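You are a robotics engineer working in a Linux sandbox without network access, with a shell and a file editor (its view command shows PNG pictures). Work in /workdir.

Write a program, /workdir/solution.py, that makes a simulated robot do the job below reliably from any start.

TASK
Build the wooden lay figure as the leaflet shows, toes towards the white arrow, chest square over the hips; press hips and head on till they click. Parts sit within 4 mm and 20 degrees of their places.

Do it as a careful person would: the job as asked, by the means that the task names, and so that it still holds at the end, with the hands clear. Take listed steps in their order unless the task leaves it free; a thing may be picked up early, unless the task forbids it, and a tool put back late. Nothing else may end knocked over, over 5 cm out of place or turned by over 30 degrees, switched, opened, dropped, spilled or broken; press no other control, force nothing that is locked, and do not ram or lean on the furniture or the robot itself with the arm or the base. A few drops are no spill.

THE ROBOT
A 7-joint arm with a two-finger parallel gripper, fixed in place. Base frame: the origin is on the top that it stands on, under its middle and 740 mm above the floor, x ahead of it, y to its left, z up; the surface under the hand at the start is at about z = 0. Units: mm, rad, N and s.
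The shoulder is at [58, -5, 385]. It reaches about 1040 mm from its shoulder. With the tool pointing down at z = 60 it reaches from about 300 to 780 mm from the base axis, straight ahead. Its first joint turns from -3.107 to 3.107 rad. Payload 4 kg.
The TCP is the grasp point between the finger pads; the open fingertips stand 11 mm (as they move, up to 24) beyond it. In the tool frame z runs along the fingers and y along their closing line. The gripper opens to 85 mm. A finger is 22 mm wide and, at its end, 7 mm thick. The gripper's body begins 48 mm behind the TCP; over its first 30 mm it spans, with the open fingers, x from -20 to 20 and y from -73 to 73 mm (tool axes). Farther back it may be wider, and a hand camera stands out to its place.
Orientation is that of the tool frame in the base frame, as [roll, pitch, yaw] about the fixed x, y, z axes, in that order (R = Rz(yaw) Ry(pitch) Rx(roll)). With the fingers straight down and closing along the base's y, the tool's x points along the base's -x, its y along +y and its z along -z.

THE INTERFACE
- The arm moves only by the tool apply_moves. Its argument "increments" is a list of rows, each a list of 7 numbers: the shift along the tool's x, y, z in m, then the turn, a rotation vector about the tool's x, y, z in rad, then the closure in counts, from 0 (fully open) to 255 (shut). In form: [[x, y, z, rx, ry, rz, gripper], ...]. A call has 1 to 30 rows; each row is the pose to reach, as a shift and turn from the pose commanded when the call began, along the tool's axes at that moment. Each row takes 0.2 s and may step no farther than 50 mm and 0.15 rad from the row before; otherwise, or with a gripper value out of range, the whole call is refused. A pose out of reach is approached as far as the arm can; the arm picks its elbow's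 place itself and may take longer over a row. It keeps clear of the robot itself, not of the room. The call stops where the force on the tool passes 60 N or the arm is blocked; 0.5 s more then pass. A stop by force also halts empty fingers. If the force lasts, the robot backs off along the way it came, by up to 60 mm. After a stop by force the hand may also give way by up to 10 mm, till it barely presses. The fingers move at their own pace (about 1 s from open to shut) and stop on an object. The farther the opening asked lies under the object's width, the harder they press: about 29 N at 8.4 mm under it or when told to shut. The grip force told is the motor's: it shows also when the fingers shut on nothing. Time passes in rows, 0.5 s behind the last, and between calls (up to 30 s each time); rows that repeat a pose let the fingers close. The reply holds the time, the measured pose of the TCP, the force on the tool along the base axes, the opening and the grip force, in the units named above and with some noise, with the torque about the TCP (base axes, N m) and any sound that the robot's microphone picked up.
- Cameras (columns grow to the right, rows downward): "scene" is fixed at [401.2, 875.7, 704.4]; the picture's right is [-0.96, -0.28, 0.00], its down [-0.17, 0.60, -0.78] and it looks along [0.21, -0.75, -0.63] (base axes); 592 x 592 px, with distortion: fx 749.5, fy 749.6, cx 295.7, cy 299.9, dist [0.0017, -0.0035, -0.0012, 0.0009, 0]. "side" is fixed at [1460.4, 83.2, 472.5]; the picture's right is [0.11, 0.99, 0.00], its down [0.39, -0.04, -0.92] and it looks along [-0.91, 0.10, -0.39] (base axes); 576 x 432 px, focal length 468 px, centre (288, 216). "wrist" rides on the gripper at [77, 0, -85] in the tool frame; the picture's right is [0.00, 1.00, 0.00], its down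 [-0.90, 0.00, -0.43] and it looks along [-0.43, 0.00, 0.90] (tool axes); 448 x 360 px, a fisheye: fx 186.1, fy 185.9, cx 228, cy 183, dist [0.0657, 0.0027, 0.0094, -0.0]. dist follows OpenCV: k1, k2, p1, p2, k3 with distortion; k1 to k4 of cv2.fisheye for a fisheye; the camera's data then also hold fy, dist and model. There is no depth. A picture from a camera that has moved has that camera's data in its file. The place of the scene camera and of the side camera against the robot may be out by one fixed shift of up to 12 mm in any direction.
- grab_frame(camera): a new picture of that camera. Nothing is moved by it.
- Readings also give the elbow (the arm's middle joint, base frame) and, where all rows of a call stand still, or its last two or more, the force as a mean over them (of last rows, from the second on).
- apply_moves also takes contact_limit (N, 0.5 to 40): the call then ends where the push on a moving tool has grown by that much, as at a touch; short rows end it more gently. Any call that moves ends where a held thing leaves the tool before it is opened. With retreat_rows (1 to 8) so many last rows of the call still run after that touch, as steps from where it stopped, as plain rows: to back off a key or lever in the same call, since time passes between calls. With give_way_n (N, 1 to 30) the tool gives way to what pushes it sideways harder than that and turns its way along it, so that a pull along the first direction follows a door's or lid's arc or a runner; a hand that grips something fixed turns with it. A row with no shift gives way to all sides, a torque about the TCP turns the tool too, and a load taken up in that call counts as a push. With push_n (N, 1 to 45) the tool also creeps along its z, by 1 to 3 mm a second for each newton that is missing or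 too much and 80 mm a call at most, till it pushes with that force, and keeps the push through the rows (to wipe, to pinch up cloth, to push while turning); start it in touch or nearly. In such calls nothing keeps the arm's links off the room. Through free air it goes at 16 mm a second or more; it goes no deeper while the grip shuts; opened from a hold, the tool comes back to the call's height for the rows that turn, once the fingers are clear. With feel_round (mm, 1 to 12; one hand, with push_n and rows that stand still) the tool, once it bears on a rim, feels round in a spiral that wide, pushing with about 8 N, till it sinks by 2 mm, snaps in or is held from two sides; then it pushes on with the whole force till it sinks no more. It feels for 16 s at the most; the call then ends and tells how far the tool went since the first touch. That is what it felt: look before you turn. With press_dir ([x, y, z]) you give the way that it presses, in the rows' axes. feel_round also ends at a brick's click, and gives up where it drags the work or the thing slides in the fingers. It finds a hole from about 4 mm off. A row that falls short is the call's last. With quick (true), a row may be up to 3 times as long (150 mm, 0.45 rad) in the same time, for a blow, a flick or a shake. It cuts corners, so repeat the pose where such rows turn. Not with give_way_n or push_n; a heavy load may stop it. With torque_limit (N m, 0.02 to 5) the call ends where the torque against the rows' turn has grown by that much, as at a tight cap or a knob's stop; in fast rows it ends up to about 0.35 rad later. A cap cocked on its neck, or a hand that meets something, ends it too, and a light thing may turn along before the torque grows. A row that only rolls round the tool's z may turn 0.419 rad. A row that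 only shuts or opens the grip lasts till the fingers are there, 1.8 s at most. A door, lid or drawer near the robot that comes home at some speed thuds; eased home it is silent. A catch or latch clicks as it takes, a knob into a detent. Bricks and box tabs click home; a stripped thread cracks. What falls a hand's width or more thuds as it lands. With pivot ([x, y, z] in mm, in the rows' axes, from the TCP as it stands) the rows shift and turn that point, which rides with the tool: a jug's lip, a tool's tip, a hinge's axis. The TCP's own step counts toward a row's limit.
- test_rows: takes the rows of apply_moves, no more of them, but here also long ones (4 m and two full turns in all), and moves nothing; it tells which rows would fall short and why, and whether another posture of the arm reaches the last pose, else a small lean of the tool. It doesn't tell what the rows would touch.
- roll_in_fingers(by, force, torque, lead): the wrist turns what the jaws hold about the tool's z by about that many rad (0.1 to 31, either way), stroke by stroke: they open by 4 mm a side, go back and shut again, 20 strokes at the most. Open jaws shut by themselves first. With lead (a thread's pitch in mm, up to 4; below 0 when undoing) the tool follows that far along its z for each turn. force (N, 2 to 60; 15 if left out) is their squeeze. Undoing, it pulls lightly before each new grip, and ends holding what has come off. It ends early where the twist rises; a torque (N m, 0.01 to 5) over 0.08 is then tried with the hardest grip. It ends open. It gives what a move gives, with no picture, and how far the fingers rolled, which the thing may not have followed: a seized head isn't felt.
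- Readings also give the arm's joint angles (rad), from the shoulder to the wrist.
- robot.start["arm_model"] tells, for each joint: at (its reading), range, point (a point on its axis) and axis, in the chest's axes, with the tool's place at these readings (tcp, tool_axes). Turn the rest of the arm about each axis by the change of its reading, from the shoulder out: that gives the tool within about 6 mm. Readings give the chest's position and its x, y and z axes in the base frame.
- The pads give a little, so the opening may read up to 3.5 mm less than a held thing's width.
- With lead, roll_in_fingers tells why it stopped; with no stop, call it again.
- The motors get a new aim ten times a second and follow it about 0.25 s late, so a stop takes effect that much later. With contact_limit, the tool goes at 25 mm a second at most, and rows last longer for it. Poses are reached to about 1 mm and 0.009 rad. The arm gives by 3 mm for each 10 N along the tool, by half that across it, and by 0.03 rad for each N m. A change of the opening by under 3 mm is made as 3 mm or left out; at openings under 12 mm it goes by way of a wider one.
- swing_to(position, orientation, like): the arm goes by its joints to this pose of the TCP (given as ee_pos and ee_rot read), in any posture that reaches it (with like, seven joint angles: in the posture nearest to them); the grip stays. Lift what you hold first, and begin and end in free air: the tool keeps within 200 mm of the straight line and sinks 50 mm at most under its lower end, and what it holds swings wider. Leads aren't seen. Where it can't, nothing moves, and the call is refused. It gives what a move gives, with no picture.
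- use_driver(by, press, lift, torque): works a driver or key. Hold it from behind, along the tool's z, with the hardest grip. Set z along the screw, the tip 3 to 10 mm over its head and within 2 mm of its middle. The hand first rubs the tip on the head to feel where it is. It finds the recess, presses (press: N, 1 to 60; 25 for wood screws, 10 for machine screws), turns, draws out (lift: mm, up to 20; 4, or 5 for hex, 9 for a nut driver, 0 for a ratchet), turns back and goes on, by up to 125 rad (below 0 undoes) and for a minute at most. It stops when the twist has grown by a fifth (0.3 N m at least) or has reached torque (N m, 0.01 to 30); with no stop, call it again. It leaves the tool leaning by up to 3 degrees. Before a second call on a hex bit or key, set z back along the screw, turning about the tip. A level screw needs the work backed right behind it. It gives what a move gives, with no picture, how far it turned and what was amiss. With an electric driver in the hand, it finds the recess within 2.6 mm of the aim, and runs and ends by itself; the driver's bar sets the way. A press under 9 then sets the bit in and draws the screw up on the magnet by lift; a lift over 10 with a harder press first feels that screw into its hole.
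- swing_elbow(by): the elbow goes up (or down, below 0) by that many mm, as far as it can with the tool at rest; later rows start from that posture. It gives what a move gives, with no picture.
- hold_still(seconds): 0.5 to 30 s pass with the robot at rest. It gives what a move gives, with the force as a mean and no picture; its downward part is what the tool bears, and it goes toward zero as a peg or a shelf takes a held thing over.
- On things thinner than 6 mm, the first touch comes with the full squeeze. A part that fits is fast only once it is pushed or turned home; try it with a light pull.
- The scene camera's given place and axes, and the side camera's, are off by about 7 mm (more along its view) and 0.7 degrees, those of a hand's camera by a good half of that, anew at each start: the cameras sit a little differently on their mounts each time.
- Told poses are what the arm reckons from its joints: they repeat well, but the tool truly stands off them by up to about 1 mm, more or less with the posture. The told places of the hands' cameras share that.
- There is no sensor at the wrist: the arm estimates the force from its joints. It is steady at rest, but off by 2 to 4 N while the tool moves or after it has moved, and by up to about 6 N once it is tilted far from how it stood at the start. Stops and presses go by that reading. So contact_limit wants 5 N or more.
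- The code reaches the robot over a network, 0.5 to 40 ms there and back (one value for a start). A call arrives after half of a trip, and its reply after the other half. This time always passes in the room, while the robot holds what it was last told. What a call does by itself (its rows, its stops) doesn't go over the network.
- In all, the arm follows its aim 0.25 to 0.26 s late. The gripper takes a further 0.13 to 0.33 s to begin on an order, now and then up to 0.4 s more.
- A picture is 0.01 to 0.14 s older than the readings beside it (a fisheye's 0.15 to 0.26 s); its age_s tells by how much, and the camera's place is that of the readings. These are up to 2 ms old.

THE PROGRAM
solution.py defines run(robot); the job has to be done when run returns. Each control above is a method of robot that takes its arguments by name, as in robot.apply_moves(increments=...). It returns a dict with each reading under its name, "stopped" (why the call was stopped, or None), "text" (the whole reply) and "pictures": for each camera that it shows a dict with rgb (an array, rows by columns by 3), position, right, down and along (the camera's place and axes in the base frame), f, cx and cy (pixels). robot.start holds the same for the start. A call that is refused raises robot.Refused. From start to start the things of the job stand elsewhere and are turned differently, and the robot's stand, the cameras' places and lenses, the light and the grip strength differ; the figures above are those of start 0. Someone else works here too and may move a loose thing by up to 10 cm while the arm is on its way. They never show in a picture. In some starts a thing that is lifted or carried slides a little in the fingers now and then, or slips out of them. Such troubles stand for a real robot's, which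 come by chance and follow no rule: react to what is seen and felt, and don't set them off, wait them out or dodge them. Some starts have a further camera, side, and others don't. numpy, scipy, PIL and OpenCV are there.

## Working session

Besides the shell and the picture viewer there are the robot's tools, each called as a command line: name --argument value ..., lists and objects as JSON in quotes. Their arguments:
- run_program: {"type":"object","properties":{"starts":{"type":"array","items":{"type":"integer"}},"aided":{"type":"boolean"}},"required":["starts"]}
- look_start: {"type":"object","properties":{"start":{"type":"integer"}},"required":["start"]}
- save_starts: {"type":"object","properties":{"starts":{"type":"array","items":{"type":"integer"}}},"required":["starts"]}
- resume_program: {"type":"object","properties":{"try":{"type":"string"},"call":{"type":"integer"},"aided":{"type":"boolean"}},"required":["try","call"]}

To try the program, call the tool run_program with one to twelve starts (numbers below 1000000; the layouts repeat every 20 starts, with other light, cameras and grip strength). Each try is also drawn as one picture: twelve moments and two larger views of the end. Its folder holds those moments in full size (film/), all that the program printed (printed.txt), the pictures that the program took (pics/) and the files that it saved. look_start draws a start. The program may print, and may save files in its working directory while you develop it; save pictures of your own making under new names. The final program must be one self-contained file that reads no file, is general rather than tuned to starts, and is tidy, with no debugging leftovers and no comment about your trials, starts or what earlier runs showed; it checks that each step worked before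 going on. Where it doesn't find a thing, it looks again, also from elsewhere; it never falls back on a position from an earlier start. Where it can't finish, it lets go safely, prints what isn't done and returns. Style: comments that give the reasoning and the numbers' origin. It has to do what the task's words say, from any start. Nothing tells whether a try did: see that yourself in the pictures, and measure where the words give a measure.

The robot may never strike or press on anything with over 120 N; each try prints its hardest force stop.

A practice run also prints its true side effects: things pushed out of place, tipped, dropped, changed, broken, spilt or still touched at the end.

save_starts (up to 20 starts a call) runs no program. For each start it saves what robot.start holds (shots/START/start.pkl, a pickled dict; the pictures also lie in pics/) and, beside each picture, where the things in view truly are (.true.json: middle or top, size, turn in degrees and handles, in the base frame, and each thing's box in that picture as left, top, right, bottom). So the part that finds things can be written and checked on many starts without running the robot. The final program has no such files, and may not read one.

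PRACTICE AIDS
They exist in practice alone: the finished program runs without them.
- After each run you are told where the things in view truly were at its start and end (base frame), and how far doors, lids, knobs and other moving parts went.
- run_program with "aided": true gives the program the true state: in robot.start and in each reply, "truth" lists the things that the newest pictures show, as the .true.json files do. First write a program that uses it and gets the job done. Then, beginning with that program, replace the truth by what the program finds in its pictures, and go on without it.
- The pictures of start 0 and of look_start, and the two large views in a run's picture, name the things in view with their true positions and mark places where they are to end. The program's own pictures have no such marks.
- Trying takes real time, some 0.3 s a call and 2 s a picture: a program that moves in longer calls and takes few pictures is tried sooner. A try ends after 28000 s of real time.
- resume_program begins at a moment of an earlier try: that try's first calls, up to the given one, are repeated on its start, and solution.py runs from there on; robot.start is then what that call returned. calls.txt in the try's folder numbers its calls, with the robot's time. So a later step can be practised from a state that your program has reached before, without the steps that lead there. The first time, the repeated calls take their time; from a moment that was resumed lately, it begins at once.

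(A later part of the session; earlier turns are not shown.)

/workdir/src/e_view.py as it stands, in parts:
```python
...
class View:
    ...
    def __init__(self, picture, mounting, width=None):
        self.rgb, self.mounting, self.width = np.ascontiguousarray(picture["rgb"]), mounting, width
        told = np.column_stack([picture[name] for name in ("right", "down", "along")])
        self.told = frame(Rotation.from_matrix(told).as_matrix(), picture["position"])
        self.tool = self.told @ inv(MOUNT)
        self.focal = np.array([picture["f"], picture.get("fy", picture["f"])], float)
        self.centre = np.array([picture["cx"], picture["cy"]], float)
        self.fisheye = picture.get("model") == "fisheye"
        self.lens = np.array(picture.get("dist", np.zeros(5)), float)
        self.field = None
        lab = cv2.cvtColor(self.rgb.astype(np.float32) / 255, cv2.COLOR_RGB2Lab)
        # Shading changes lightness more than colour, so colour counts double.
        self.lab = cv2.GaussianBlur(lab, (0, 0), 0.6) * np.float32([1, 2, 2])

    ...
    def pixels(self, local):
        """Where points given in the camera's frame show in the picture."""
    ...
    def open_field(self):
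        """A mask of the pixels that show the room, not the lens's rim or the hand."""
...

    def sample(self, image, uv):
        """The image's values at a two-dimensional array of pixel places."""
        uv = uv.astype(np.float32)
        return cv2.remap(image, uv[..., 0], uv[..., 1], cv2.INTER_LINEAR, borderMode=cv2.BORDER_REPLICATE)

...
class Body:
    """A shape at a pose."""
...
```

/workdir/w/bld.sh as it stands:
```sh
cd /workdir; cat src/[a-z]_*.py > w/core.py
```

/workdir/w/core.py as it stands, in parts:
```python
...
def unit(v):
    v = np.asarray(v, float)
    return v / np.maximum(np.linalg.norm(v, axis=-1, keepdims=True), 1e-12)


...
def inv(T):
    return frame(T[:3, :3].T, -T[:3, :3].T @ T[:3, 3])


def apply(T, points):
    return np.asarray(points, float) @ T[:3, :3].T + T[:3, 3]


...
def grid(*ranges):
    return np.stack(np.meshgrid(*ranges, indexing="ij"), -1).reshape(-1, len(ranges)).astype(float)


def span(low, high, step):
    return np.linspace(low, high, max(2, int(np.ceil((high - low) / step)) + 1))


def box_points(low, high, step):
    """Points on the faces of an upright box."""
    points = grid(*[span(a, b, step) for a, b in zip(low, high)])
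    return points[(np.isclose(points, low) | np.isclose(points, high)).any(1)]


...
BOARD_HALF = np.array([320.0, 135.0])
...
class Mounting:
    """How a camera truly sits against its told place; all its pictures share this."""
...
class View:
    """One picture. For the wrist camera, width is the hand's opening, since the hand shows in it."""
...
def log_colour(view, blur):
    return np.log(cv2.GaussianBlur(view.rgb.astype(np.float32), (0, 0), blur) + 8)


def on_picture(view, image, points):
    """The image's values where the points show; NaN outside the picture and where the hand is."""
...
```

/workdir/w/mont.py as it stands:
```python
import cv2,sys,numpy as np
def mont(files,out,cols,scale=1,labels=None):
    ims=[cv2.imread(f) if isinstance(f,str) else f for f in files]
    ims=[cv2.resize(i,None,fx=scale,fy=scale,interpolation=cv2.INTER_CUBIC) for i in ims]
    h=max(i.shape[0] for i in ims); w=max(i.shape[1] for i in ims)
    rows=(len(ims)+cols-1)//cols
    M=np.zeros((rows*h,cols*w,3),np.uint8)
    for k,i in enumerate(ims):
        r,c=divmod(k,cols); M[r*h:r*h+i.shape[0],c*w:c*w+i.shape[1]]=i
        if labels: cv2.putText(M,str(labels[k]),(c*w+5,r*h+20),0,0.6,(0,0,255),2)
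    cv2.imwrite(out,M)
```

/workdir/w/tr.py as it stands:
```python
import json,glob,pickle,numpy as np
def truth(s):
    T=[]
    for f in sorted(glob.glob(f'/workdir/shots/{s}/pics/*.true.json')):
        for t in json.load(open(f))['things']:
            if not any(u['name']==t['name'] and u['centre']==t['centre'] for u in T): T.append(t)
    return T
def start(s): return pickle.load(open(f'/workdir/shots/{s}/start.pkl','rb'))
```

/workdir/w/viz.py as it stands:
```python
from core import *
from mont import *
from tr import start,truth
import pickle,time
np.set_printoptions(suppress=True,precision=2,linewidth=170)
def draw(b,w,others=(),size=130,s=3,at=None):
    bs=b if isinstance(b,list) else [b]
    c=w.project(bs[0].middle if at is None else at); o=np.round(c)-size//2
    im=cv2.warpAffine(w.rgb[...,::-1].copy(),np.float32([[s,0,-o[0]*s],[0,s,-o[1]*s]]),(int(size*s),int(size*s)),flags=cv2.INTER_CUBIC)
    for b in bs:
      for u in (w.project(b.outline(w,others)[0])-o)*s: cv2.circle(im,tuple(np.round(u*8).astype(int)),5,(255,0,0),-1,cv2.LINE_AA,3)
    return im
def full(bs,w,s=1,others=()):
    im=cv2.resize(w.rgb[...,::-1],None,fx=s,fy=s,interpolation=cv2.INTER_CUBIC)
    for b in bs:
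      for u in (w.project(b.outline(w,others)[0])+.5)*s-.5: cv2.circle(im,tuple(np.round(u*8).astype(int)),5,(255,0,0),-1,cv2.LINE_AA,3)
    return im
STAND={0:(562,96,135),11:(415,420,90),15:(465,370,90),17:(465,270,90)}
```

View /workdir/start0/pics/000_scene.png

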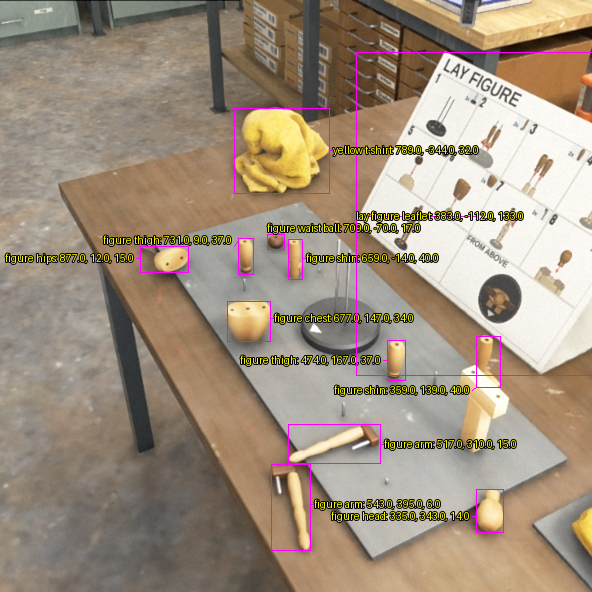

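```bash
cd /workdir; cat w/shp.py | head -70; cat w/rect.py; tail -5 runs/005_start0/calls.txt; python3 - <<'E'
import pickle
L=pickle.load(open('runs/005_start0/log.pkl','rb'))
for l in L['log'][:2]+L['log'][-3:]: print(l[0],l[1],str(l[2])[:100],l[3], type(l[4]))
s=pickle.load(open('shots/0/start.pkl','rb'));print(s.keys())
E
```

```text
from core import *
import core,pickle,sys
from mont import *
np.set_printoptions(suppress=True,precision=2,linewidth=170)
FWD=axes(Z,-Y)   # loft z -> -y, loft y -> z
OUT=axes(Z,X)
def shin(p): return [Loft('light',[(0,p[0]),(p[1],p[2]),(p[3],p[4]),(p[5],p[6]),(p[7],p[8]),(62,p[9])]),
   Loft('light',[(p[10],p[11],p[12],p[12]),(p[13],p[14],p[15],p[15])],10,FWD)]
def thigh(p): return [Loft('dark',[(0,p[0]),(p[1],p[2])]),Loft('light',[(p[1],p[2]),(p[3],p[4]),(p[5],p[6]),(p[7],p[8]),(p[9],p[10]),(56,p[11])])]
def ball(p): return [Loft('dark',[(0,p[0]),(p[1],p[2]),(8,p[3]),(16-p[1],p[2]),(16,p[0])])]
def chest(p): return [Loft('light',[(0,p[0],p[1]),(p[2],p[3],p[4]),(p[5],p[6],p[7]),(50,p[8],p[9])],p[10])]
def hips(p): return [Loft('light',[(0,p[0],p[1]),(p[2],p[3],p[4]),(p[5],p[6],p[7]),(p[8],p[9],p[10])],p[11]),Loft('steel',[(p[8],p[12]),(100.5,p[12]),(102,1)],sides=16)]
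def head(p): return [Loft('light',[(0,p[0]),(p[1],p[2]),(p[3],p[4]),(p[5],p[6]),(p[7],p[8]),(p[9],p[10]),(p[11],p[12]),(43,p[13])])]
def arm(p): return [Loft('light',[(p[0],p[1]),(p[2],p[3]),(p[4],p[5]),(p[6],p[7]),(p[8],p[9]),(p[10],p[11]),(p[12],p[13]),(p[14],p[15])],place=shift(X*p[16])),
   Loft('dark',[(p[17],p[18]-1,p[19]-1,p[19]),(p[17]+1.5,p[18],p[19],p[19]),(p[20],p[18],p[19],p[19]),(p[21],p[18]-1,p[22],p[22])],6,OUT),Loft('steel',[(p[23],1.2),(p[23]+1,p[24]),(0,p[24])],sides=16)]
def stand(p): return [Loft('black',[(9,55),(p[0],55),(p[1],p[2])],sides=96)]+[Loft('steel',[(p[1],p[3]),(p[4]-1.5,p[3]),(p[4],1)],place=shift(X*s*p[5]),sides=16) for s in(-1,1)]+[Loft('white',[(p[6],p[7],.15),(p[8],.1,.15)],20,shift(Z*p[1])@FWD)]
G=dict(shin=(shin,[6.5,7,7.2,17,6.3,33,8.5,42,9,7.2,6,8,6.5,30,8,2.5]),thigh=(thigh,[6,4,8,9,7.5,22,9.5,40,11,49,10.5,8.3]),ball=(ball,[9,3.5,12.3,13.5]),
 chest=(chest,[18,12,14,23,15,32,28.5,17.5,28,16,2.5]),hips=(hips,[24,14,6,26,15.5,18,24,15,28,18,11,2.5,2]),head=(head,[5.5,8,5.5,9,8,16,12,26,14,34,12.5,40,8.5,4]),
 arm=(arm,[-94,3,-88,5.5,-80,5.5,-74,4.3,-52,6,-44,5.2,-14,7.2,1,6,17.5,-6.5,6.5,6,14,21.5,3.5,-22,2]),stand=(stand,[19,22,52,2,150,12,36,11,49]))
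HOLES=dict(shin=[([0,0,62],Z)],thigh=[([0,0,56],Z)],ball=[([0,0,16],Z)],chest=[([x,0,50],Z) for x in(-21,0,21)],hips=[([x,0,0],-Z) for x in(-12,12)],head=[([0,0,0],-Z)])
core.BORE=2.4; core.PARTS=['shin','thigh','ball','chest','hips','head','arm']
def mk(k,p):
    L=G[k][0](p); return Shape([l for l in L if l.colour!='white'],HOLES.get(k,()),[l for l in L if l.colour=='white'],step=4)
core.SHAPES={k:mk(k,G[k][1]) for k in G}
def draw(b,w,others=(),size=130,s=3):
    c=w.project(b.middle); o=np.round(c)-size//2
    im=cv2.warpAffine(w.rgb[...,::-1].copy(),np.float32([[s,0,-o[0]*s],[0,s,-o[1]*s]]),(size*s,size*s),flags=cv2.INTER_CUBIC)
    for u in (w.project(b.outline(w,others)[0])-o)*s: cv2.circle(im,tuple(np.round(u*8).astype(int)),6,(255,0,0),-1,cv2.LINE_AA,3)
    return im
def shapefit(k,p,bodies,views,others,rounds=(4,3,2,2),prior=.3):
    p=np.array(p,float);p0=p.copy()
    for reach in rounds:
        core.SHAPES[k]=mk(k,p)
        obs=[]
        for i,b in enumerate(bodies):
            b.shape=core.SHAPES[k]
            for w in views[i]:
                pts,n,col=b.outline(w,others,2.)
                if len(pts)<8: continue
                uv=w.project(pts);ac=unit(w.project(pts+.1*n)-uv);m,s=w.find_edges(uv,ac,reach)
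                obs.append((i,w,uv+ac*m[:,None],uv,ac,col,np.sqrt(np.clip((s-1.5)/8,0,1))))
        def poses(x): return [b.pose@shift(y[:3])@turn(y[3:]/30) for b,y in zip(bodies,x[len(p):].reshape(-1,6))]
        def res(x):
            L=G[k][0](x[:len(p)]);out=[(x[:len(p)]-p0)*prior,x[len(p):]*.1];P=poses(x)
            for i,w,e,uv,ac,col,wt in obs:
                eye=apply(inv(P[i]),w.eye);r=np.zeros(len(e))
                for c in set(col):
                    o=[l.outline(eye,1/186) for l in L if l.colour==c];pt=apply(P[i],np.vstack([a for a,_ in o]));n=np.vstack([a for _,a in o])@P[i][:3,:3].T
                    u=w.project(pt);a=unit(w.project(pt+.1*n)-u);s=col==c
                    j=cKDTree(np.c_[u,a*3]).query(np.c_[uv[s],ac[s]*3])[1]; r[s]=((e[s]-u[j])*a[j]).sum(1)
                out.append(r*wt)
            return np.concatenate(out)
        x=np.r_[p,np.zeros(6*len(bodies))];r=res(x)
        J=np.array([(res(x+.15*e)-res(x-.15*e))/.3 for e in np.eye(len(x))]).T; J=np.clip(J,-4,4)
        d=np.zeros(len(x))
        for it in range(6):
            w_=1/(1+((r+J@d)/.7)**2)**2; w_[:len(x)]=1; d=-np.linalg.solve(J.T@(J*w_[:,None])+.5*np.eye(len(x)),J.T@(r*w_))
        for b,P in zip(bodies,poses(x+d)): b.pose=P
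        p=(x+d)[:len(p)]
    core.SHAPES[k]=mk(k,p)
    for b in bodies: b.shape=core.SHAPES[k]
    print(k,np.round(p,1).tolist(),'res',np.median(np.abs(r)).round(2));
    return p
def from_truth(t):
    k=t['name'].split()[-1]; b=Body(k,np.eye(4)); y=np.radians(t['yaw'])
    R=turn(Z*y)
    if k=='shin': R=R@turn(Z*0)
    if t['tilt']>20: R=R@turn(X*np.radians(t['tilt']))
    b.pose=shift(t['centre'])@R@shift(-b.shape.middle); return b
if __name__=='__main__':
# rectified side views of parts, for first guesses of their profiles
from core import *
import pickle
from mont import *
V,Cs,K,truth=pickle.load(open('cal14.pkl','rb'))
def mkview(v,C,mt=None):
    p=dict(K);p.update(rgb=v['rgb'],right=C[:3,0],down=C[:3,1],along=C[:3,2],position=C[:3,3])
    w=View(p,Mounting(),85.); w.tool=v['C']@inv(MOUNT); return w
views=[mkview(v,C) for v,C in zip(V,Cs)]
def rect(w,c,up,W,H,s=6):
    d=unit(c-w.eye); r=unit(np.cross(d,up))
    g=grid(np.arange(H*s)/s-H/2,np.arange(W*s)/s-W/2).reshape(H*s,W*s,2)
    im=cv2.remap(w.rgb,*[a for a in np.moveaxis(w.project(c-g[...,:1]*up+g[...,1:]*r).astype(np.float32),-1,0)],cv2.INTER_CUBIC)[...,::-1].copy()
    for k in range(-200,200,10):
        for (a,b) in (((int((W/2+k)*s),0),(int((W/2+k)*s),H*s)),((0,int((H/2+k)*s)),(W*s,int((H/2+k)*s)))):
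            o=im.copy();cv2.line(o,a,b,(255,0,0) if k else (0,0,255),1); im=cv2.addWeighted(im,.7,o,.3,0)
    return im
if __name__=='__main__':
    ims=[]
    def best(i,c,f,n=1):
        ws=[w for w,v in zip(views,V) if v['tag'][0]==i]
        return sorted(ws,key=lambda w:f(unit(w.eye-c)))[:n]
    for i,c in ((0,[376.37,85.54,39]),(1,[412.34,155.53,39]),(4,[400.38,17.35,19]),(5,[542.5,231.5,39])):
        c=np.array(c)
        ims+=[rect(w,c,Z,80,80,5) for w in best(i,c,lambda d:d[2],2)]
    c=np.array([528,150,20.]); ims+=[rect(w,c,-Y,80,80,5) for w in best(8,c,lambda d:-d[2],1)]
    c=np.array([474,662,14.]); ims+=[rect(w,c,-Y,80,80,5) for w in best(9,c,lambda d:-d[2],1)]
    c=np.array([366,475,16.]); up=heading(np.radians(72-90))
    ims+=[rect(w,c+up*k,up,80,80,5) for w in best(7,c,lambda d:-d[2],1) for k in (30,-30)]
    c=np.array([415.4,320.4,0]); ims+=[rect(w,c+Z*k,Z,130,80,3) for w in best(10,c,lambda d:d[2],1) for k in (30,130)]
    ims+=[rect(w,c+Z*22,X,130,130,3) for w in best(10,c,lambda d:-d[2],1)]
    mont(ims,'a.png',5)
59 91.4 s grab_frame
60 93.3 s swing_to
61 94.3 s hold_still
62 94.3 s grab_frame
63 94.7 s grab_frame
1 apply_moves {'increments': [[0.0, 0.0, 0.0, 0.0, 0.0, 0.0, 0]]} clock: 1.2
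ee_pos: [470.7, -271.8, 340.1]
ee_rot: [-3.141, 0.0, 3.141]
force: [0.0, 0.0, 0.0]
mean force: [0.0, 0.01, 0.0]
ft_torque: [-0.02, -0.01, -0.02]
gripper_width: 85.2
gripper_force: 0.0
joint angles: [-0.34, 0.499, 0.393, 1.443, -0.195, 1.239, -2.388]
elbow: [250.0, -73.0, 752.9]
joints allow a turn about the tool's z of: [1.396, -6.283]
chest position: [0.0, -0.0, 384.8]
chest axes: [[1.0, 0.0, 0.0], [0.0, 1.0, 0.0], [0.0, 0.0, 1.0]] <class 'list'>
2 hold_still {'seconds': 0.5} clock: 2.2
ee_pos: [470.7, -271.8, 340.1]
ee_rot: [-3.141, 0.0, 3.141]
force: [0.0, 0.0, -0.1]
mean force: [-0.02, 0.0, -0.03]
ft_torque: [0.01, -0.03, -0.01]
gripper_width: 85.2
gripper_force: 0.1
joint angles: [-0.34, 0.499, 0.393, 1.443, -0.195, 1.239, -2.388]
elbow: [250.0, -73.0, 752.9]
chest position: [0.0, -0.0, 384.8]
chest axes: [[1.0, 0.0, 0.0], [0.0, 1.0, 0.0], [0.0, 0.0, 1.0]] <class 'list'>
61 hold_still {'seconds': 0.5} clock: 94.3
ee_pos: [446.6, 371.6, 202.8]
ee_rot: [-3.019, 0.023, 2.087]
force: [1.5, -0.4, -1.2]
mean force: [1.54, -0.34, -1.18]
ft_torque: [0.42, 0.24, -0.14]
gripper_width: 85.2
gripper_force: 0.1
joint angles: [0.752, 0.815, -0.014, 1.304, 0.002, 1.147, 1.323]
elbow: [287.0, 204.9, 674.0]
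chest position: [0.0, -0.0, 384.8]
chest axes: [[1.0, 0.0, 0.0], [0.0, 1.0, 0.0], [0.0, 0.0, 1.0]] <class 'list'>
62 grab_frame {'camera': 'wrist'} taken <class 'list'>
63 grab_frame {'camera': 'scene'} taken <class 'list'>
dict_keys(['stopped', 'text', 'clock', 'ee_pos', 'ee_rot', 'force', 'ft_torque', 'gripper_width', 'gripper_force', 'joint angles', 'elbow', 'chest position', 'chest axes', 'pictures', 'arm_model'])
```

run_program --starts '[24,27,30,22,39,32]' --aided true

```text
start 24: the program ran to its end; ended at 90 s after 60 calls; force stops 0; side effects: none; picture: runs/006_start24/film.png
truly, at the start (base frame, mm): figure shin middle [684.0, -166.0, 40.0], turned -167.0 degrees; figure thigh middle [818.0, 51.0, 37.0], turned 33.0 degrees; figure shin middle [211.0, 214.0, 9.0], turned 10.0 degrees; figure thigh middle [402.0, 129.0, 37.0], turned -87.0 degrees; figure waist ball middle [859.0, -57.0, 17.0], turned 33.0 degrees; figure chest middle [620.0, 234.0, 34.0], turned -165.0 degrees; figure arm middle [505.0, 363.0, 20.0], turned -92.0 degrees; figure arm middle [475.0, 371.0, 13.0], turned 104.0 degrees; figure hips middle [733.0, -12.0, 19.0], turned -130.0 degrees; figure head middle [318.0, 356.0, 12.0], turned 150.0 degrees; figure stand middle [562.0, 96.0, 80.0], turned 135.0 degrees; lay figure board middle [576.0, 110.0, 55.0], turned 135.0 degrees; lay figure leaflet middle [397.0, -144.0, 133.0], turned 143.0 degrees
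truly, at the end (base frame, mm): figure shin middle [684.0, -166.0, 40.0], turned -167.0 degrees; figure thigh middle [818.0, 51.0, 37.0], turned 33.0 degrees; figure shin middle [211.0, 214.0, 9.0], turned 10.0 degrees; figure thigh middle [402.0, 129.0, 37.0], turned -87.0 degrees; figure waist ball middle [859.0, -57.0, 17.0], turned 33.0 degrees; figure chest middle [620.0, 234.0, 34.0], turned -165.0 degrees; figure arm middle [505.0, 363.0, 20.0], turned -92.0 degrees; figure arm middle [475.0, 371.0, 13.0], turned 104.0 degrees; figure hips middle [733.0, -12.0, 19.0], turned -130.0 degrees; figure head middle [318.0, 356.0, 12.0], turned 150.0 degrees; lay figure board middle [576.0, 110.0, 55.0], turned 135.0 degrees; figure stand middle [562.0, 96.0, 80.0], turned 135.0 degrees; folded yellow t-shirt middle [120.0, 332.0, 37.0], turned 136.0 degrees; folded yellow t-shirt middle [116.0, 322.0, 16.0], turned 134.0 degrees; shirt board middle [120.0, 325.0, 3.0], turned 135.0 degrees
17 [561.6   95.75   0.66] [-1.0000e-02  2.0000e-02  1.3477e+02] [ 3.69  4.7  -2.42] [ 3.6 -4.4 -3.4] 66 62

start 27: the program ran to its end; ended at 94 s after 63 calls; force stops 0; side effects: none; picture: runs/006_start27/film.png
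truly, at the start (base frame, mm): figure shin middle [441.0, 57.0, 40.0], turned -29.0 degrees; figure thigh middle [648.0, 73.0, 10.0], turned -76.0 degrees; figure shin middle [363.0, 329.0, 40.0], turned -168.0 degrees; figure thigh middle [385.0, 461.0, 37.0], turned -86.0 degrees; figure waist ball middle [564.0, 32.0, 8.0], turned 139.0 degrees; figure chest middle [581.0, 334.0, 34.0], turned -109.0 degrees; figure arm middle [378.0, 662.0, 15.0], turned 83.0 degrees; figure arm middle [488.0, 555.0, 15.0], turned -116.0 degrees; figure hips middle [663.0, 174.0, 11.0], turned 46.0 degrees; figure head middle [486.0, 605.0, 21.0], turned 50.0 degrees; lay figure leaflet middle [173.0, 414.0, 133.0], turned 82.0 degrees
truly, at the end (base frame, mm): figure shin middle [441.0, 57.0, 40.0], turned -29.0 degrees; figure thigh middle [648.0, 73.0, 10.0], turned -76.0 degrees; figure shin middle [363.0, 329.0, 40.0], turned -168.0 degrees; figure thigh middle [385.0, 461.0, 37.0], turned -86.0 degrees; figure waist ball middle [564.0, 32.0, 8.0], turned 139.0 degrees; figure chest middle [581.0, 334.0, 34.0], turned -109.0 degrees; figure arm middle [378.0, 662.0, 15.0], turned 83.0 degrees; figure arm middle [488.0, 555.0, 15.0], turned -116.0 degrees; figure hips middle [663.0, 174.0, 11.0], turned 46.0 degrees; figure head middle [486.0, 605.0, 21.0], turned 50.0 degrees; lay figure board middle [485.0, 370.0, 55.0], turned 90.0 degrees; figure stand middle [465.0, 370.0, 80.0], turned 90.0 degrees; folded yellow t-shirt middle [320.0, 850.0, 37.0], turned 91.0 degrees; folded yellow t-shirt middle [310.0, 846.0, 16.0], turned 89.0 degrees; shirt board middle [315.0, 845.0, 3.0], turned 90.0 degrees
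17 [4.6426e+02 3.6914e+02 4.2000e-01] [-3.000e-02 -1.000e-02  8.922e+01] [2.33 0.14 7.01] [0.6 7.6 4.9] 69 64

start 30: the program ran to its end; ended at 94 s after 63 calls; force stops 0; side effects: none; picture: runs/006_start30/film.png
truly, at the start (base frame, mm): figure shin middle [661.0, 198.0, 9.0], turned -178.0 degrees; figure thigh middle [532.0, 176.0, 37.0], turned -12.0 degrees; figure shin middle [493.0, 507.0, 40.0], turned 121.0 degrees; figure thigh middle [632.0, 515.0, 28.0], turned -31.0 degrees; figure waist ball middle [582.0, 66.0, 17.0], turned -133.0 degrees; figure chest middle [566.0, 315.0, 34.0], turned -111.0 degrees; figure arm middle [381.0, 578.0, 15.0], turned 102.0 degrees; figure arm middle [465.0, 716.0, 6.0], turned -85.0 degrees; figure hips middle [386.0, 200.0, 19.0], turned 144.0 degrees; figure head middle [501.0, 665.0, 21.0], turned -161.0 degrees; figure stand middle [465.0, 370.0, 80.0], turned 90.0 degrees; lay figure board middle [485.0, 370.0, 55.0], turned 90.0 degrees; lay figure leaflet middle [168.0, 370.0, 133.0], turned 78.0 degrees
truly, at the end (base frame, mm): figure shin middle [661.0, 198.0, 9.0], turned -178.0 degrees; figure thigh middle [532.0, 176.0, 37.0], turned -12.0 degrees; figure shin middle [493.0, 507.0, 40.0], turned 121.0 degrees; figure thigh middle [632.0, 515.0, 28.0], turned -31.0 degrees; figure waist ball middle [582.0, 66.0, 17.0], turned -133.0 degrees; figure chest middle [566.0, 315.0, 34.0], turned -111.0 degrees; figure arm middle [381.0, 578.0, 15.0], turned 102.0 degrees; figure arm middle [465.0, 716.0, 6.0], turned -85.0 degrees; figure hips middle [386.0, 200.0, 19.0], turned 144.0 degrees; figure head middle [501.0, 665.0, 21.0], turned -161.0 degrees; lay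 figure board middle [485.0, 370.0, 55.0], turned 90.0 degrees; figure stand middle [465.0, 370.0, 80.0], turned 90.0 degrees; folded yellow t-shirt middle [320.0, 850.0, 37.0], turned 91.0 degrees; folded yellow t-shirt middle [310.0, 846.0, 16.0], turned 89.0 degrees; shirt board middle [315.0, 845.0, 3.0], turned 90.0 degrees
17 [466.43 368.62   0.77] [-3.00e-02  0.00e+00  8.94e+01] [ 3.79 -4.14  3.19] [ 4.9 -2.7  9.6] 71 66

start 22: the program ran to its end; ended at 104 s after 65 calls; force stops 0; side effects: none; picture: runs/006_start22/film.png
truly, at the start (base frame, mm): figure shin middle [385.0, 111.0, 40.0], turned -171.0 degrees; figure thigh middle [420.0, 188.0, 37.0], turned 48.0 degrees; figure shin middle [373.0, 243.0, 40.0], turned -29.0 degrees; figure thigh middle [357.0, 534.0, 37.0], turned 53.0 degrees; figure waist ball middle [585.0, 40.0, 12.0], turned 143.0 degrees; figure chest middle [571.0, 447.0, 34.0], turned -107.0 degrees; figure arm middle [653.0, 567.0, 6.0], turned 176.0 degrees; figure arm middle [455.0, 542.0, 15.0], turned 100.0 degrees; figure hips middle [485.0, 243.0, 19.0], turned -134.0 degrees; figure head middle [502.0, 679.0, 21.0], turned -36.0 degrees; lay figure leaflet middle [192.0, 359.0, 133.0], turned 87.0 degrees; figure stand middle [465.0, 370.0, 80.0], turned 90.0 degrees; lay figure board middle [485.0, 370.0, 55.0], turned 90.0 degrees
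truly, at the end (base frame, mm): figure shin middle [385.0, 111.0, 40.0], turned -171.0 degrees; figure thigh middle [420.0, 188.0, 37.0], turned 48.0 degrees; figure shin middle [373.0, 243.0, 40.0], turned -29.0 degrees; figure thigh middle [357.0, 534.0, 37.0], turned 53.0 degrees; figure waist ball middle [585.0, 40.0, 12.0], turned 143.0 degrees; figure chest middle [571.0, 447.0, 34.0], turned -107.0 degrees; figure arm middle [653.0, 567.0, 6.0], turned 176.0 degrees; figure arm middle [455.0, 542.0, 15.0], turned 100.0 degrees; figure hips middle [485.0, 243.0, 19.0], turned -134.0 degrees; figure head middle [502.0, 679.0, 21.0], turned -36.0 degrees; lay figure board middle [485.0, 370.0, 55.0], turned 90.0 degrees; figure stand middle [465.0, 370.0, 80.0], turned 90.0 degrees; folded yellow t-shirt middle [320.0, 850.0, 37.0], turned 91.0 degrees; folded yellow t-shirt middle [310.0, 846.0, 16.0], turned 89.0 degrees; shirt board middle [315.0, 845.0, 3.0], turned 90.0 degrees
17 [465.19 369.2    0.49] [-2.000e-02 -2.000e-02  9.009e+01] [-1.74  4.97 -7.2 ] [ 5.3 -1.3 -5.6] 76 71

start 39: the program ran to its end; ended at 88 s after 60 calls; force stops 0; side effects: none; picture: runs/006_start39/film.png
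truly, at the start (base frame, mm): figure shin middle [753.0, 72.0, 40.0], turned 57.0 degrees; figure thigh middle [698.0, -60.0, 37.0], turned 28.0 degrees; figure shin middle [566.0, -73.0, 40.0], turned -68.0 degrees; figure thigh middle [604.0, 293.0, 28.0], turned 104.0 degrees; figure waist ball middle [739.0, -37.0, 17.0], turned 124.0 degrees; figure chest middle [689.0, 126.0, 34.0], turned -150.0 degrees; figure arm middle [476.0, 374.0, 15.0], turned 15.0 degrees; figure arm middle [543.0, 370.0, 6.0], turned -142.0 degrees; figure hips middle [735.0, -195.0, 14.0], turned -130.0 degrees; figure head middle [391.0, 368.0, 21.0], turned 41.0 degrees; figure stand middle [562.0, 96.0, 80.0], turned 135.0 degrees; lay figure board middle [576.0, 110.0, 55.0], turned 135.0 degrees; lay figure leaflet middle [382.0, -139.0, 133.0], turned 142.0 degrees
truly, at the end (base frame, mm): figure shin middle [753.0, 72.0, 40.0], turned 57.0 degrees; figure thigh middle [698.0, -60.0, 37.0], turned 28.0 degrees; figure shin middle [566.0, -73.0, 40.0], turned -68.0 degrees; figure thigh middle [604.0, 293.0, 28.0], turned 104.0 degrees; figure waist ball middle [739.0, -37.0, 17.0], turned 124.0 degrees; figure chest middle [689.0, 126.0, 34.0], turned -150.0 degrees; figure arm middle [476.0, 374.0, 15.0], turned 15.0 degrees; figure arm middle [543.0, 370.0, 6.0], turned -142.0 degrees; figure hips middle [735.0, -195.0, 14.0], turned -130.0 degrees; figure head middle [391.0, 368.0, 21.0], turned 41.0 degrees; lay figure board middle [576.0, 110.0, 55.0], turned 135.0 degrees; figure stand middle [562.0, 96.0, 80.0], turned 135.0 degrees; folded yellow t-shirt middle [120.0, 332.0, 37.0], turned 136.0 degrees; folded yellow t-shirt middle [116.0, 322.0, 16.0],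 turned 134.0 degrees; shirt board middle [120.0, 325.0, 3.0], turned 135.0 degrees
17 [5.6195e+02 9.4770e+01 4.1000e-01] [-1.0000e-02 -0.0000e+00  1.3476e+02] [1.63 2.66 2.94] [-4.1  1.4 -4.7] 65 61

start 32: the program ran to its end; ended at 99 s after 63 calls; force stops 0; side effects: none; picture: runs/006_start32/film.png
truly, at the start (base frame, mm): figure shin middle [780.0, 35.0, 40.0], turned -115.0 degrees; figure thigh middle [733.0, -5.0, 37.0], turned 69.0 degrees; figure shin middle [220.0, 202.0, 9.0], turned -126.0 degrees; figure thigh middle [641.0, -5.0, 37.0], turned 83.0 degrees; figure waist ball middle [756.0, -65.0, 17.0], turned 83.0 degrees; figure chest middle [656.0, 194.0, 34.0], turned -42.0 degrees; figure arm middle [477.0, 424.0, 13.0], turned 176.0 degrees; figure arm middle [598.0, 310.0, 6.0], turned -131.0 degrees; figure hips middle [650.0, -154.0, 15.0], turned 35.0 degrees; figure head middle [343.0, 384.0, 12.0], turned 10.0 degrees; folded yellow t-shirt middle [120.0, 332.0, 37.0], turned 136.0 degrees; folded yellow t-shirt middle [116.0, 322.0, 16.0], turned 134.0 degrees; shirt board middle [120.0, 325.0, 3.0], turned 135.0 degrees
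truly, at the end (base frame, mm): figure shin middle [780.0, 35.0, 40.0], turned -115.0 degrees; figure thigh middle [733.0, -5.0, 37.0], turned 69.0 degrees; figure shin middle [220.0, 202.0, 9.0], turned -126.0 degrees; figure thigh middle [641.0, -5.0, 37.0], turned 83.0 degrees; figure waist ball middle [756.0, -65.0, 17.0], turned 83.0 degrees; figure chest middle [656.0, 194.0, 34.0], turned -42.0 degrees; figure arm middle [477.0, 424.0, 13.0], turned 176.0 degrees; figure arm middle [598.0, 310.0, 6.0], turned -131.0 degrees; figure hips middle [650.0, -154.0, 15.0], turned 35.0 degrees; figure head middle [343.0, 384.0, 12.0], turned 10.0 degrees; lay figure board middle [576.0, 110.0, 55.0], turned 135.0 degrees; figure stand middle [562.0, 96.0, 80.0], turned 135.0 degrees; folded yellow t-shirt middle [120.0, 332.0, 37.0], turned 136.0 degrees; folded yellow t-shirt middle [116.0, 322.0, 16.0], turned 134.0 degrees; shirt board middle [120.0, 325.0, 3.0], turned 135.0 degrees
17 [5.6241e+02 9.5800e+01 2.7000e-01] [1.000e-02 1.000e-02 1.347e+02] [ 1.23 -1.26 -4.69] [ 5.8  1.3 -1.9] 71 66
```

```bash
cd /workdir/w; cat > ld.py <<'E'
from viz import *
import glob
def load(s):
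    f=sorted(glob.glob(f'/workdir/runs/*_start{s}/log.pkl'))[0]
    L=pickle.load(open(f,'rb')); m=Mounting(); m.error=L['E']
    V=[View(p,m,w) for n,c,p,w in L['pics'] if c=='wrist']
    T={}
    for l in L['log']:
        for t in l[4] or []: T[(t['name'],tuple(t['centre']))]=t
    return V,L,list(T.values())
E
python3 - <<'E'
from ld import *
V,L,T=load(24)
mont([v.rgb[...,::-1] for v in V[5:]],'a.png',4)
E
```

```text
(no output)
```

View /workdir/w/a.png

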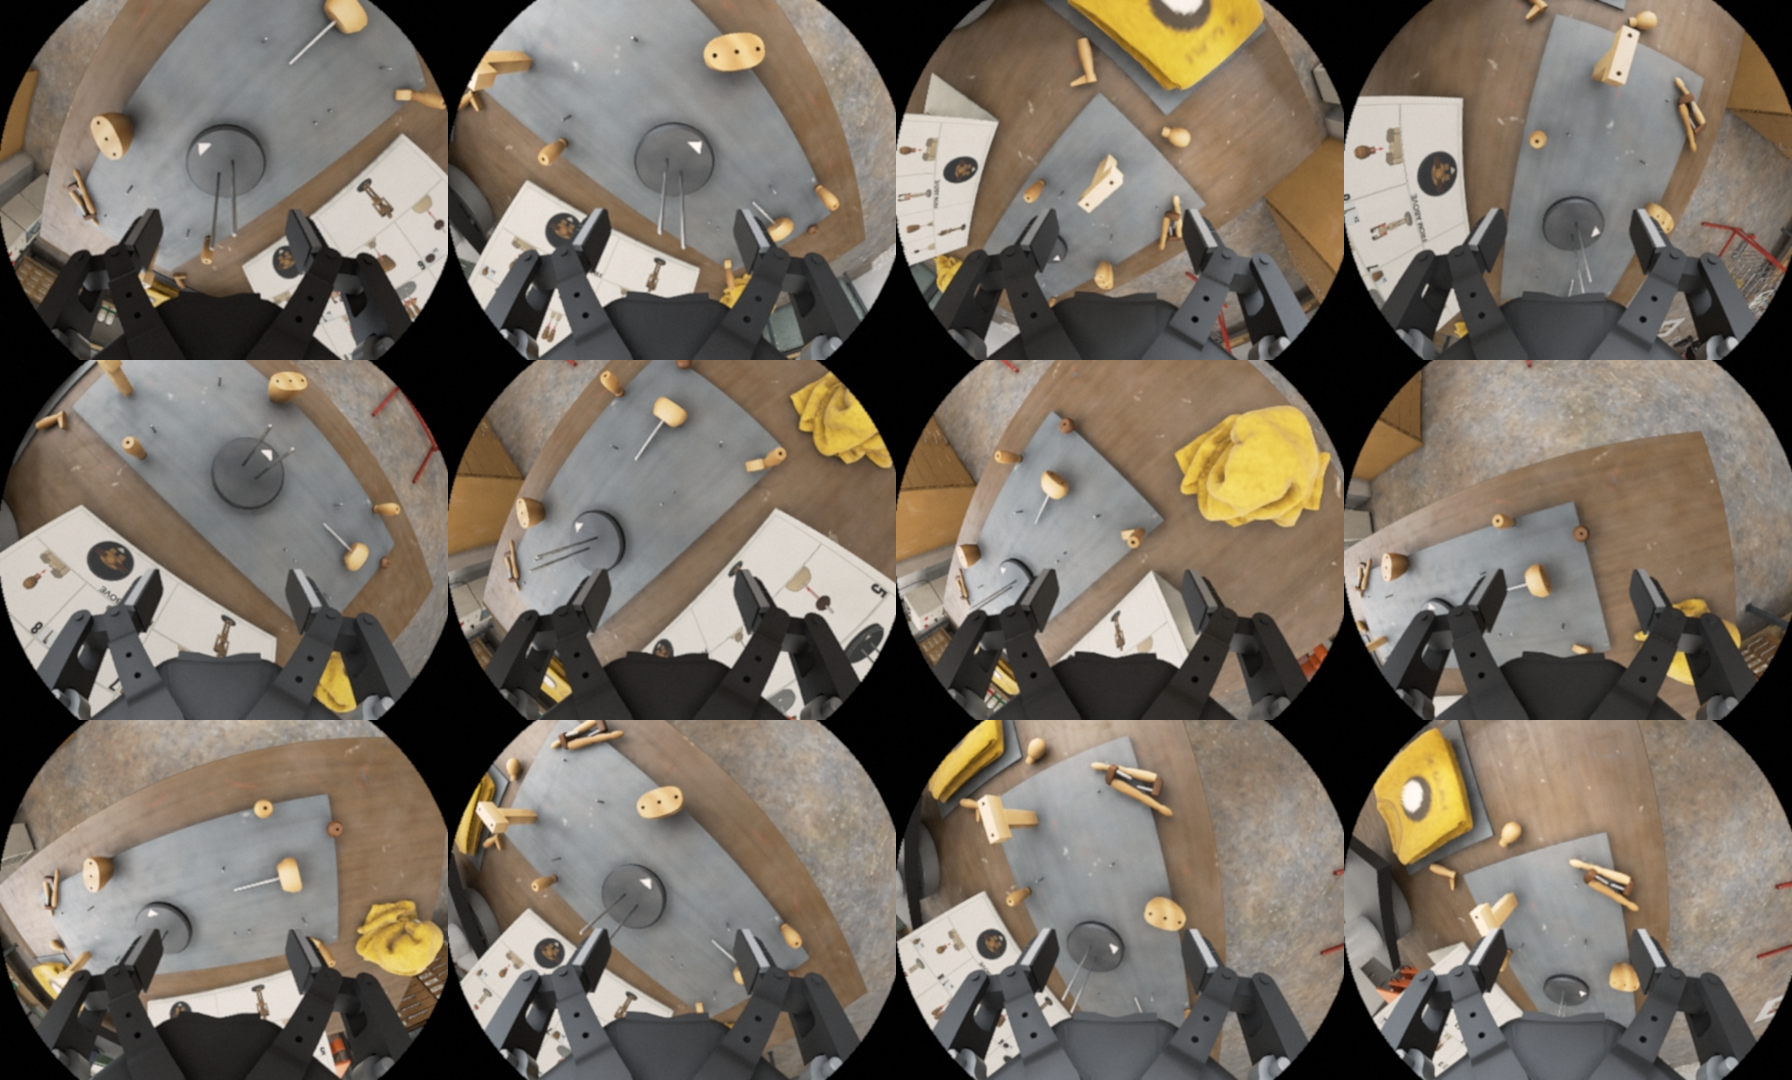

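```bash
cd /workdir/w; python3 - <<'E'
from ld import *
ims=[]
for s,k in ((0,12),(27,12),(30,14),(22,12),(39,11)):
    V,L,T=load(s); v=V[k]
    c=log_colour(v,0.7)
    pts=apply(L['board'],grid(span(-300,300,10),span(-120,120,10),[9]))
    ref=np.nanmedian(on_picture(v,c,pts),0); c=c-ref
    print(s,np.exp(ref))
    f=lambda x,lo,hi: cv2.applyColorMap(np.uint8(np.clip((x-lo)/(hi-lo),0,1)*255),cv2.COLORMAP_TURBO)[:250]
    ims+=[v.rgb[:250,:,::-1],f(c[...,0],-.5,1),f(c[...,0]-c[...,1],0,.7),f(c[...,1]-c[...,2],0,1.)]
mont(ims,'a.png',4)
E
```

```text
0 [207.32 203.3  198.55]
27 [147.53 146.39 142.28]
30 [141.41 143.17 145.85]
22 [196.68 201.73 203.88]
39 [155.99 146.68 134.96]
```

View /workdir/w/a.png

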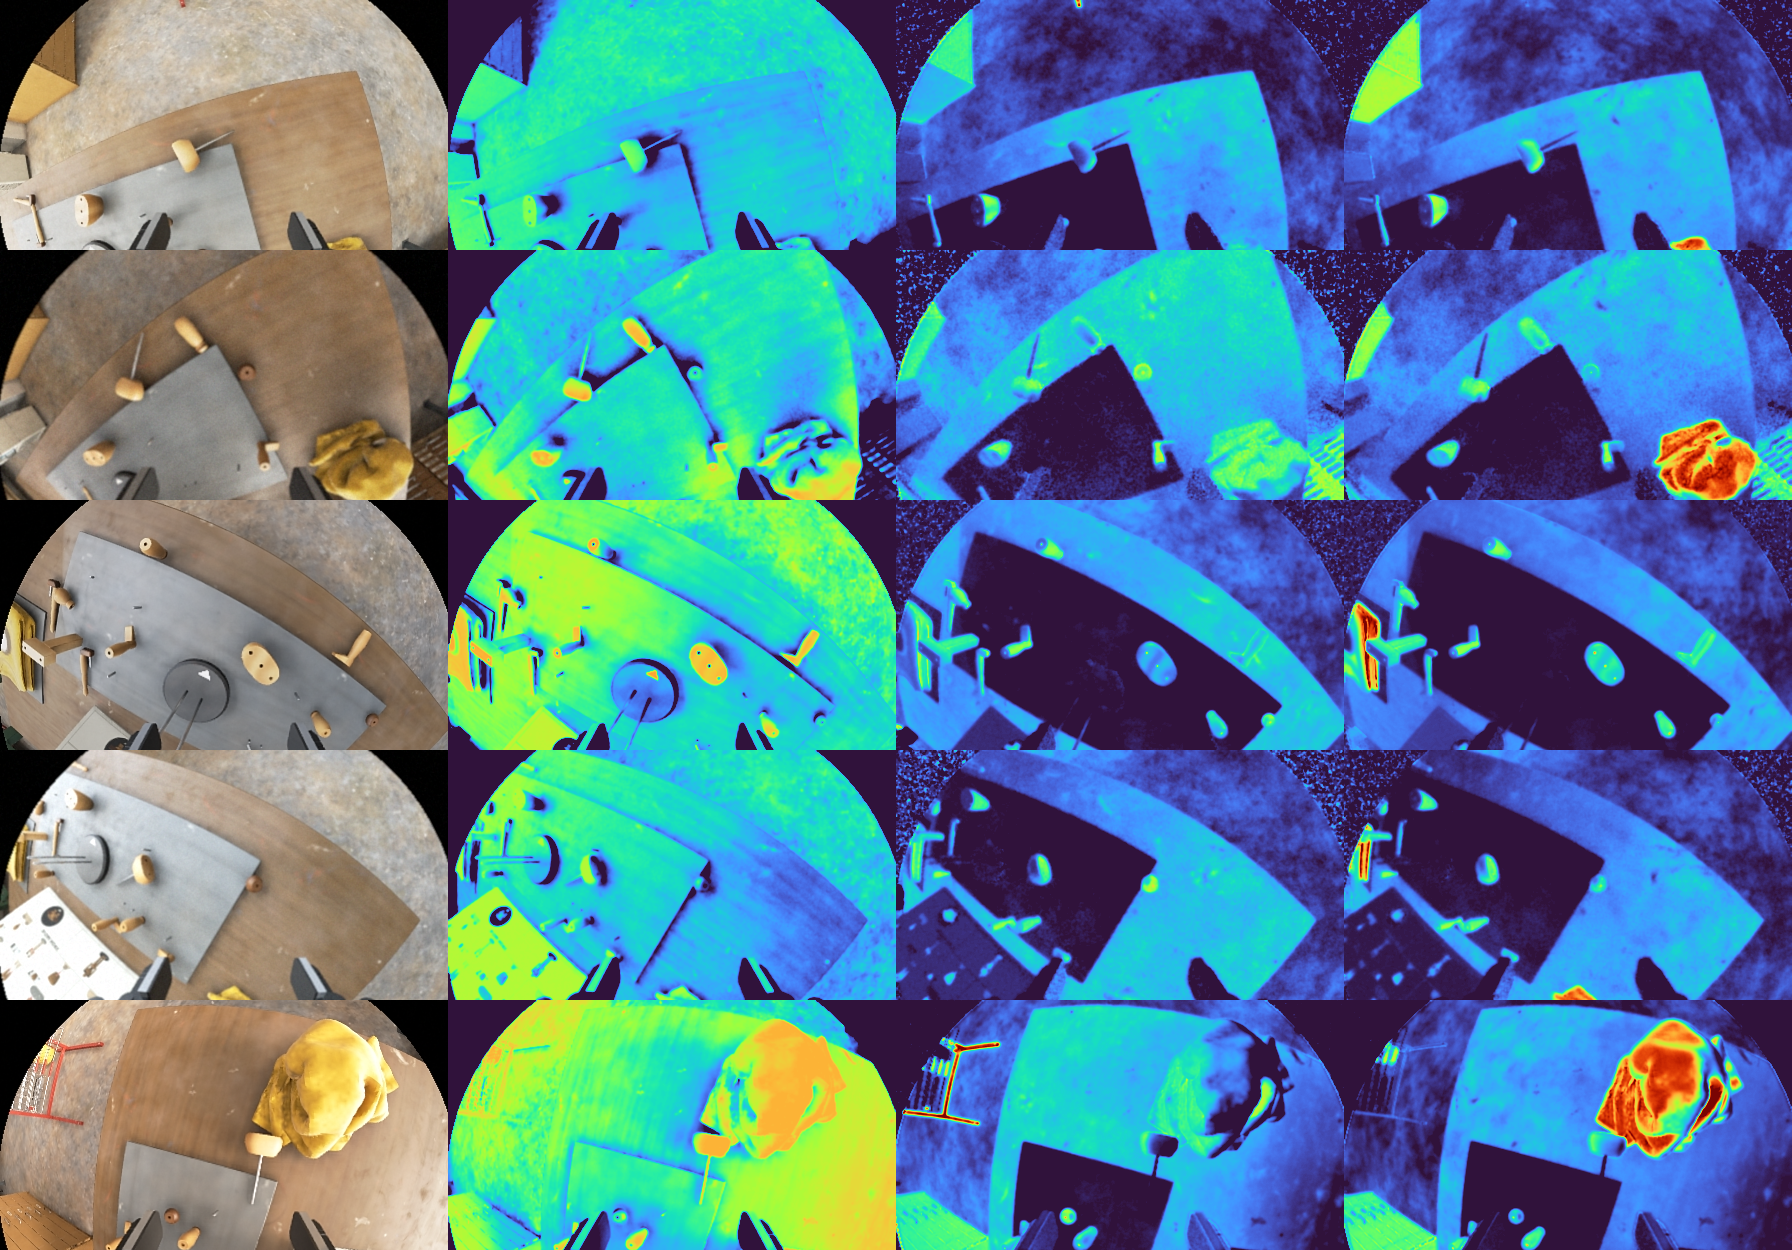

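```bash
cd /workdir; cat > src/i_parts.py <<'E'
def colour_maps(view, board):
    """Two maps from 0 to 1: how much each pixel looks like wood, and like yellow cloth.

    Wood is told from what it lies on, the board or the table, whose colour there is taken
    from the pixels round about. Shadows only darken, so they count for nothing.
    """
    if view.maps is None:
        red, green, blue = np.moveaxis(log_colour(view, 0.7), -1, 0)
        tones = np.dstack([red, red - blue, red - green])
        on_board, around = (view.silhouette(apply(board.pose, box_points([*-half, 9], [*half, 9], 20)))
                            for half in (BOARD_HALF, BOARD_HALF + [250, 90]))
        on_board, wood = np.uint8(on_board), np.ones_like(red)
        inner, outer = cv2.erode(on_board, np.ones((5, 5))) > 0, cv2.dilate(on_board, np.ones((5, 5))) > 0
        grey = np.zeros(3)
        # The rises in redness, red against blue and red against green at which a pixel is surely wood.
        for own, applies, sure in ((inner, outer, [9, 0.4, 9]), (around & ~outer, ~inner, [0.32, 0.3, 0.14])):
            own = own & view.open_field()
            if own.sum() < 100:
                wood[applies] = np.nan
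                continue
            back = np.median(tones[own], 0)
            if applies is outer:
                grey = back
            for slack in (2.0, 1.2, 0.7, 0.7):
                plain = np.float32(own & (np.abs((tones - back) / sure) < slack).all(2))[::4, ::4, None]
                both = cv2.GaussianBlur(np.dstack([tones[::4, ::4] * plain, plain]), (0, 0), 6)
                back = cv2.resize((both[..., :3] + 1e-4 * np.median(tones[own], 0)) / (both[..., 3:] + 1e-4), red.shape[::-1])
            wood[applies] = np.minimum(wood, np.clip(((tones - back) / sure).max(2), 0, 1))[applies]
        yellow = np.uint8((tones - grey) @ [0, 1, -2] > 0.33)
        yellow = cv2.morphologyEx(yellow, cv2.MORPH_OPEN, np.ones((7, 7)))
        yellow = cv2.morphologyEx(yellow, cv2.MORPH_CLOSE, np.ones((15, 15)))
        view.maps = np.dstack([wood * (1 - yellow), yellow])
    return view.maps


def carve(views, board, points, channel):
    """For each point, how far the pictures agree that wood (0) or cloth (1) shows there; near ones count more."""
    total, weights, count = np.zeros((3, len(points)))
    for view in views:
        value = on_picture(view, colour_maps(view, board)[..., channel], points)
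        weight = np.isfinite(value) / np.sum((points - view.eye) ** 2, 1) ** 1.5
        total, weights, count = total + weight * np.nan_to_num(value), weights + weight, count + (weight > 0)
    return np.where(count > 1, total / (weights + 1e-30), 0)
E
python3 - <<'E'
s=open('/workdir/src/e_view.py').read()
s=s.replace("        self.field = None\n","        self.field = self.maps = None\n")
s=s.replace('''    def sample(self, image, uv):''','''    def silhouette(self, points):
        """A mask of the pixels that the convex solid through these points covers."""
        rays = unit(apply(inv(self.pose), points))
        mask = np.zeros(self.rgb.shape[:2], np.uint8)
        cv2.fillConvexPoly(mask, cv2.convexHull(np.int32(self.pixels(rays) * 8)), 1, shift=3)
        return mask > 0

    def sample(self, image, uv):''')
open('/workdir/src/e_view.py','w').write(s)
E
sh w/bld.sh; cd w; python3 - <<'E'
from ld import *
ims=[]
for s,k in ((0,12),(27,12),(30,14),(22,12),(39,11)):
    V,L,T=load(s); B=Body('board',L['board'])
    for v in (V[k],V[16]):
        t=time.time(); m=np.nan_to_num(colour_maps(v,B)); 
        ims+=[v.rgb[:250,:,::-1],np.uint8(np.dstack([m[...,0],m[...,0],np.maximum(m[...,0],m[...,1])])*255)[:250]]
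print(time.time()-t)
mont(ims,'a.png',4)
E
```

```text
0.08339548110961914
```

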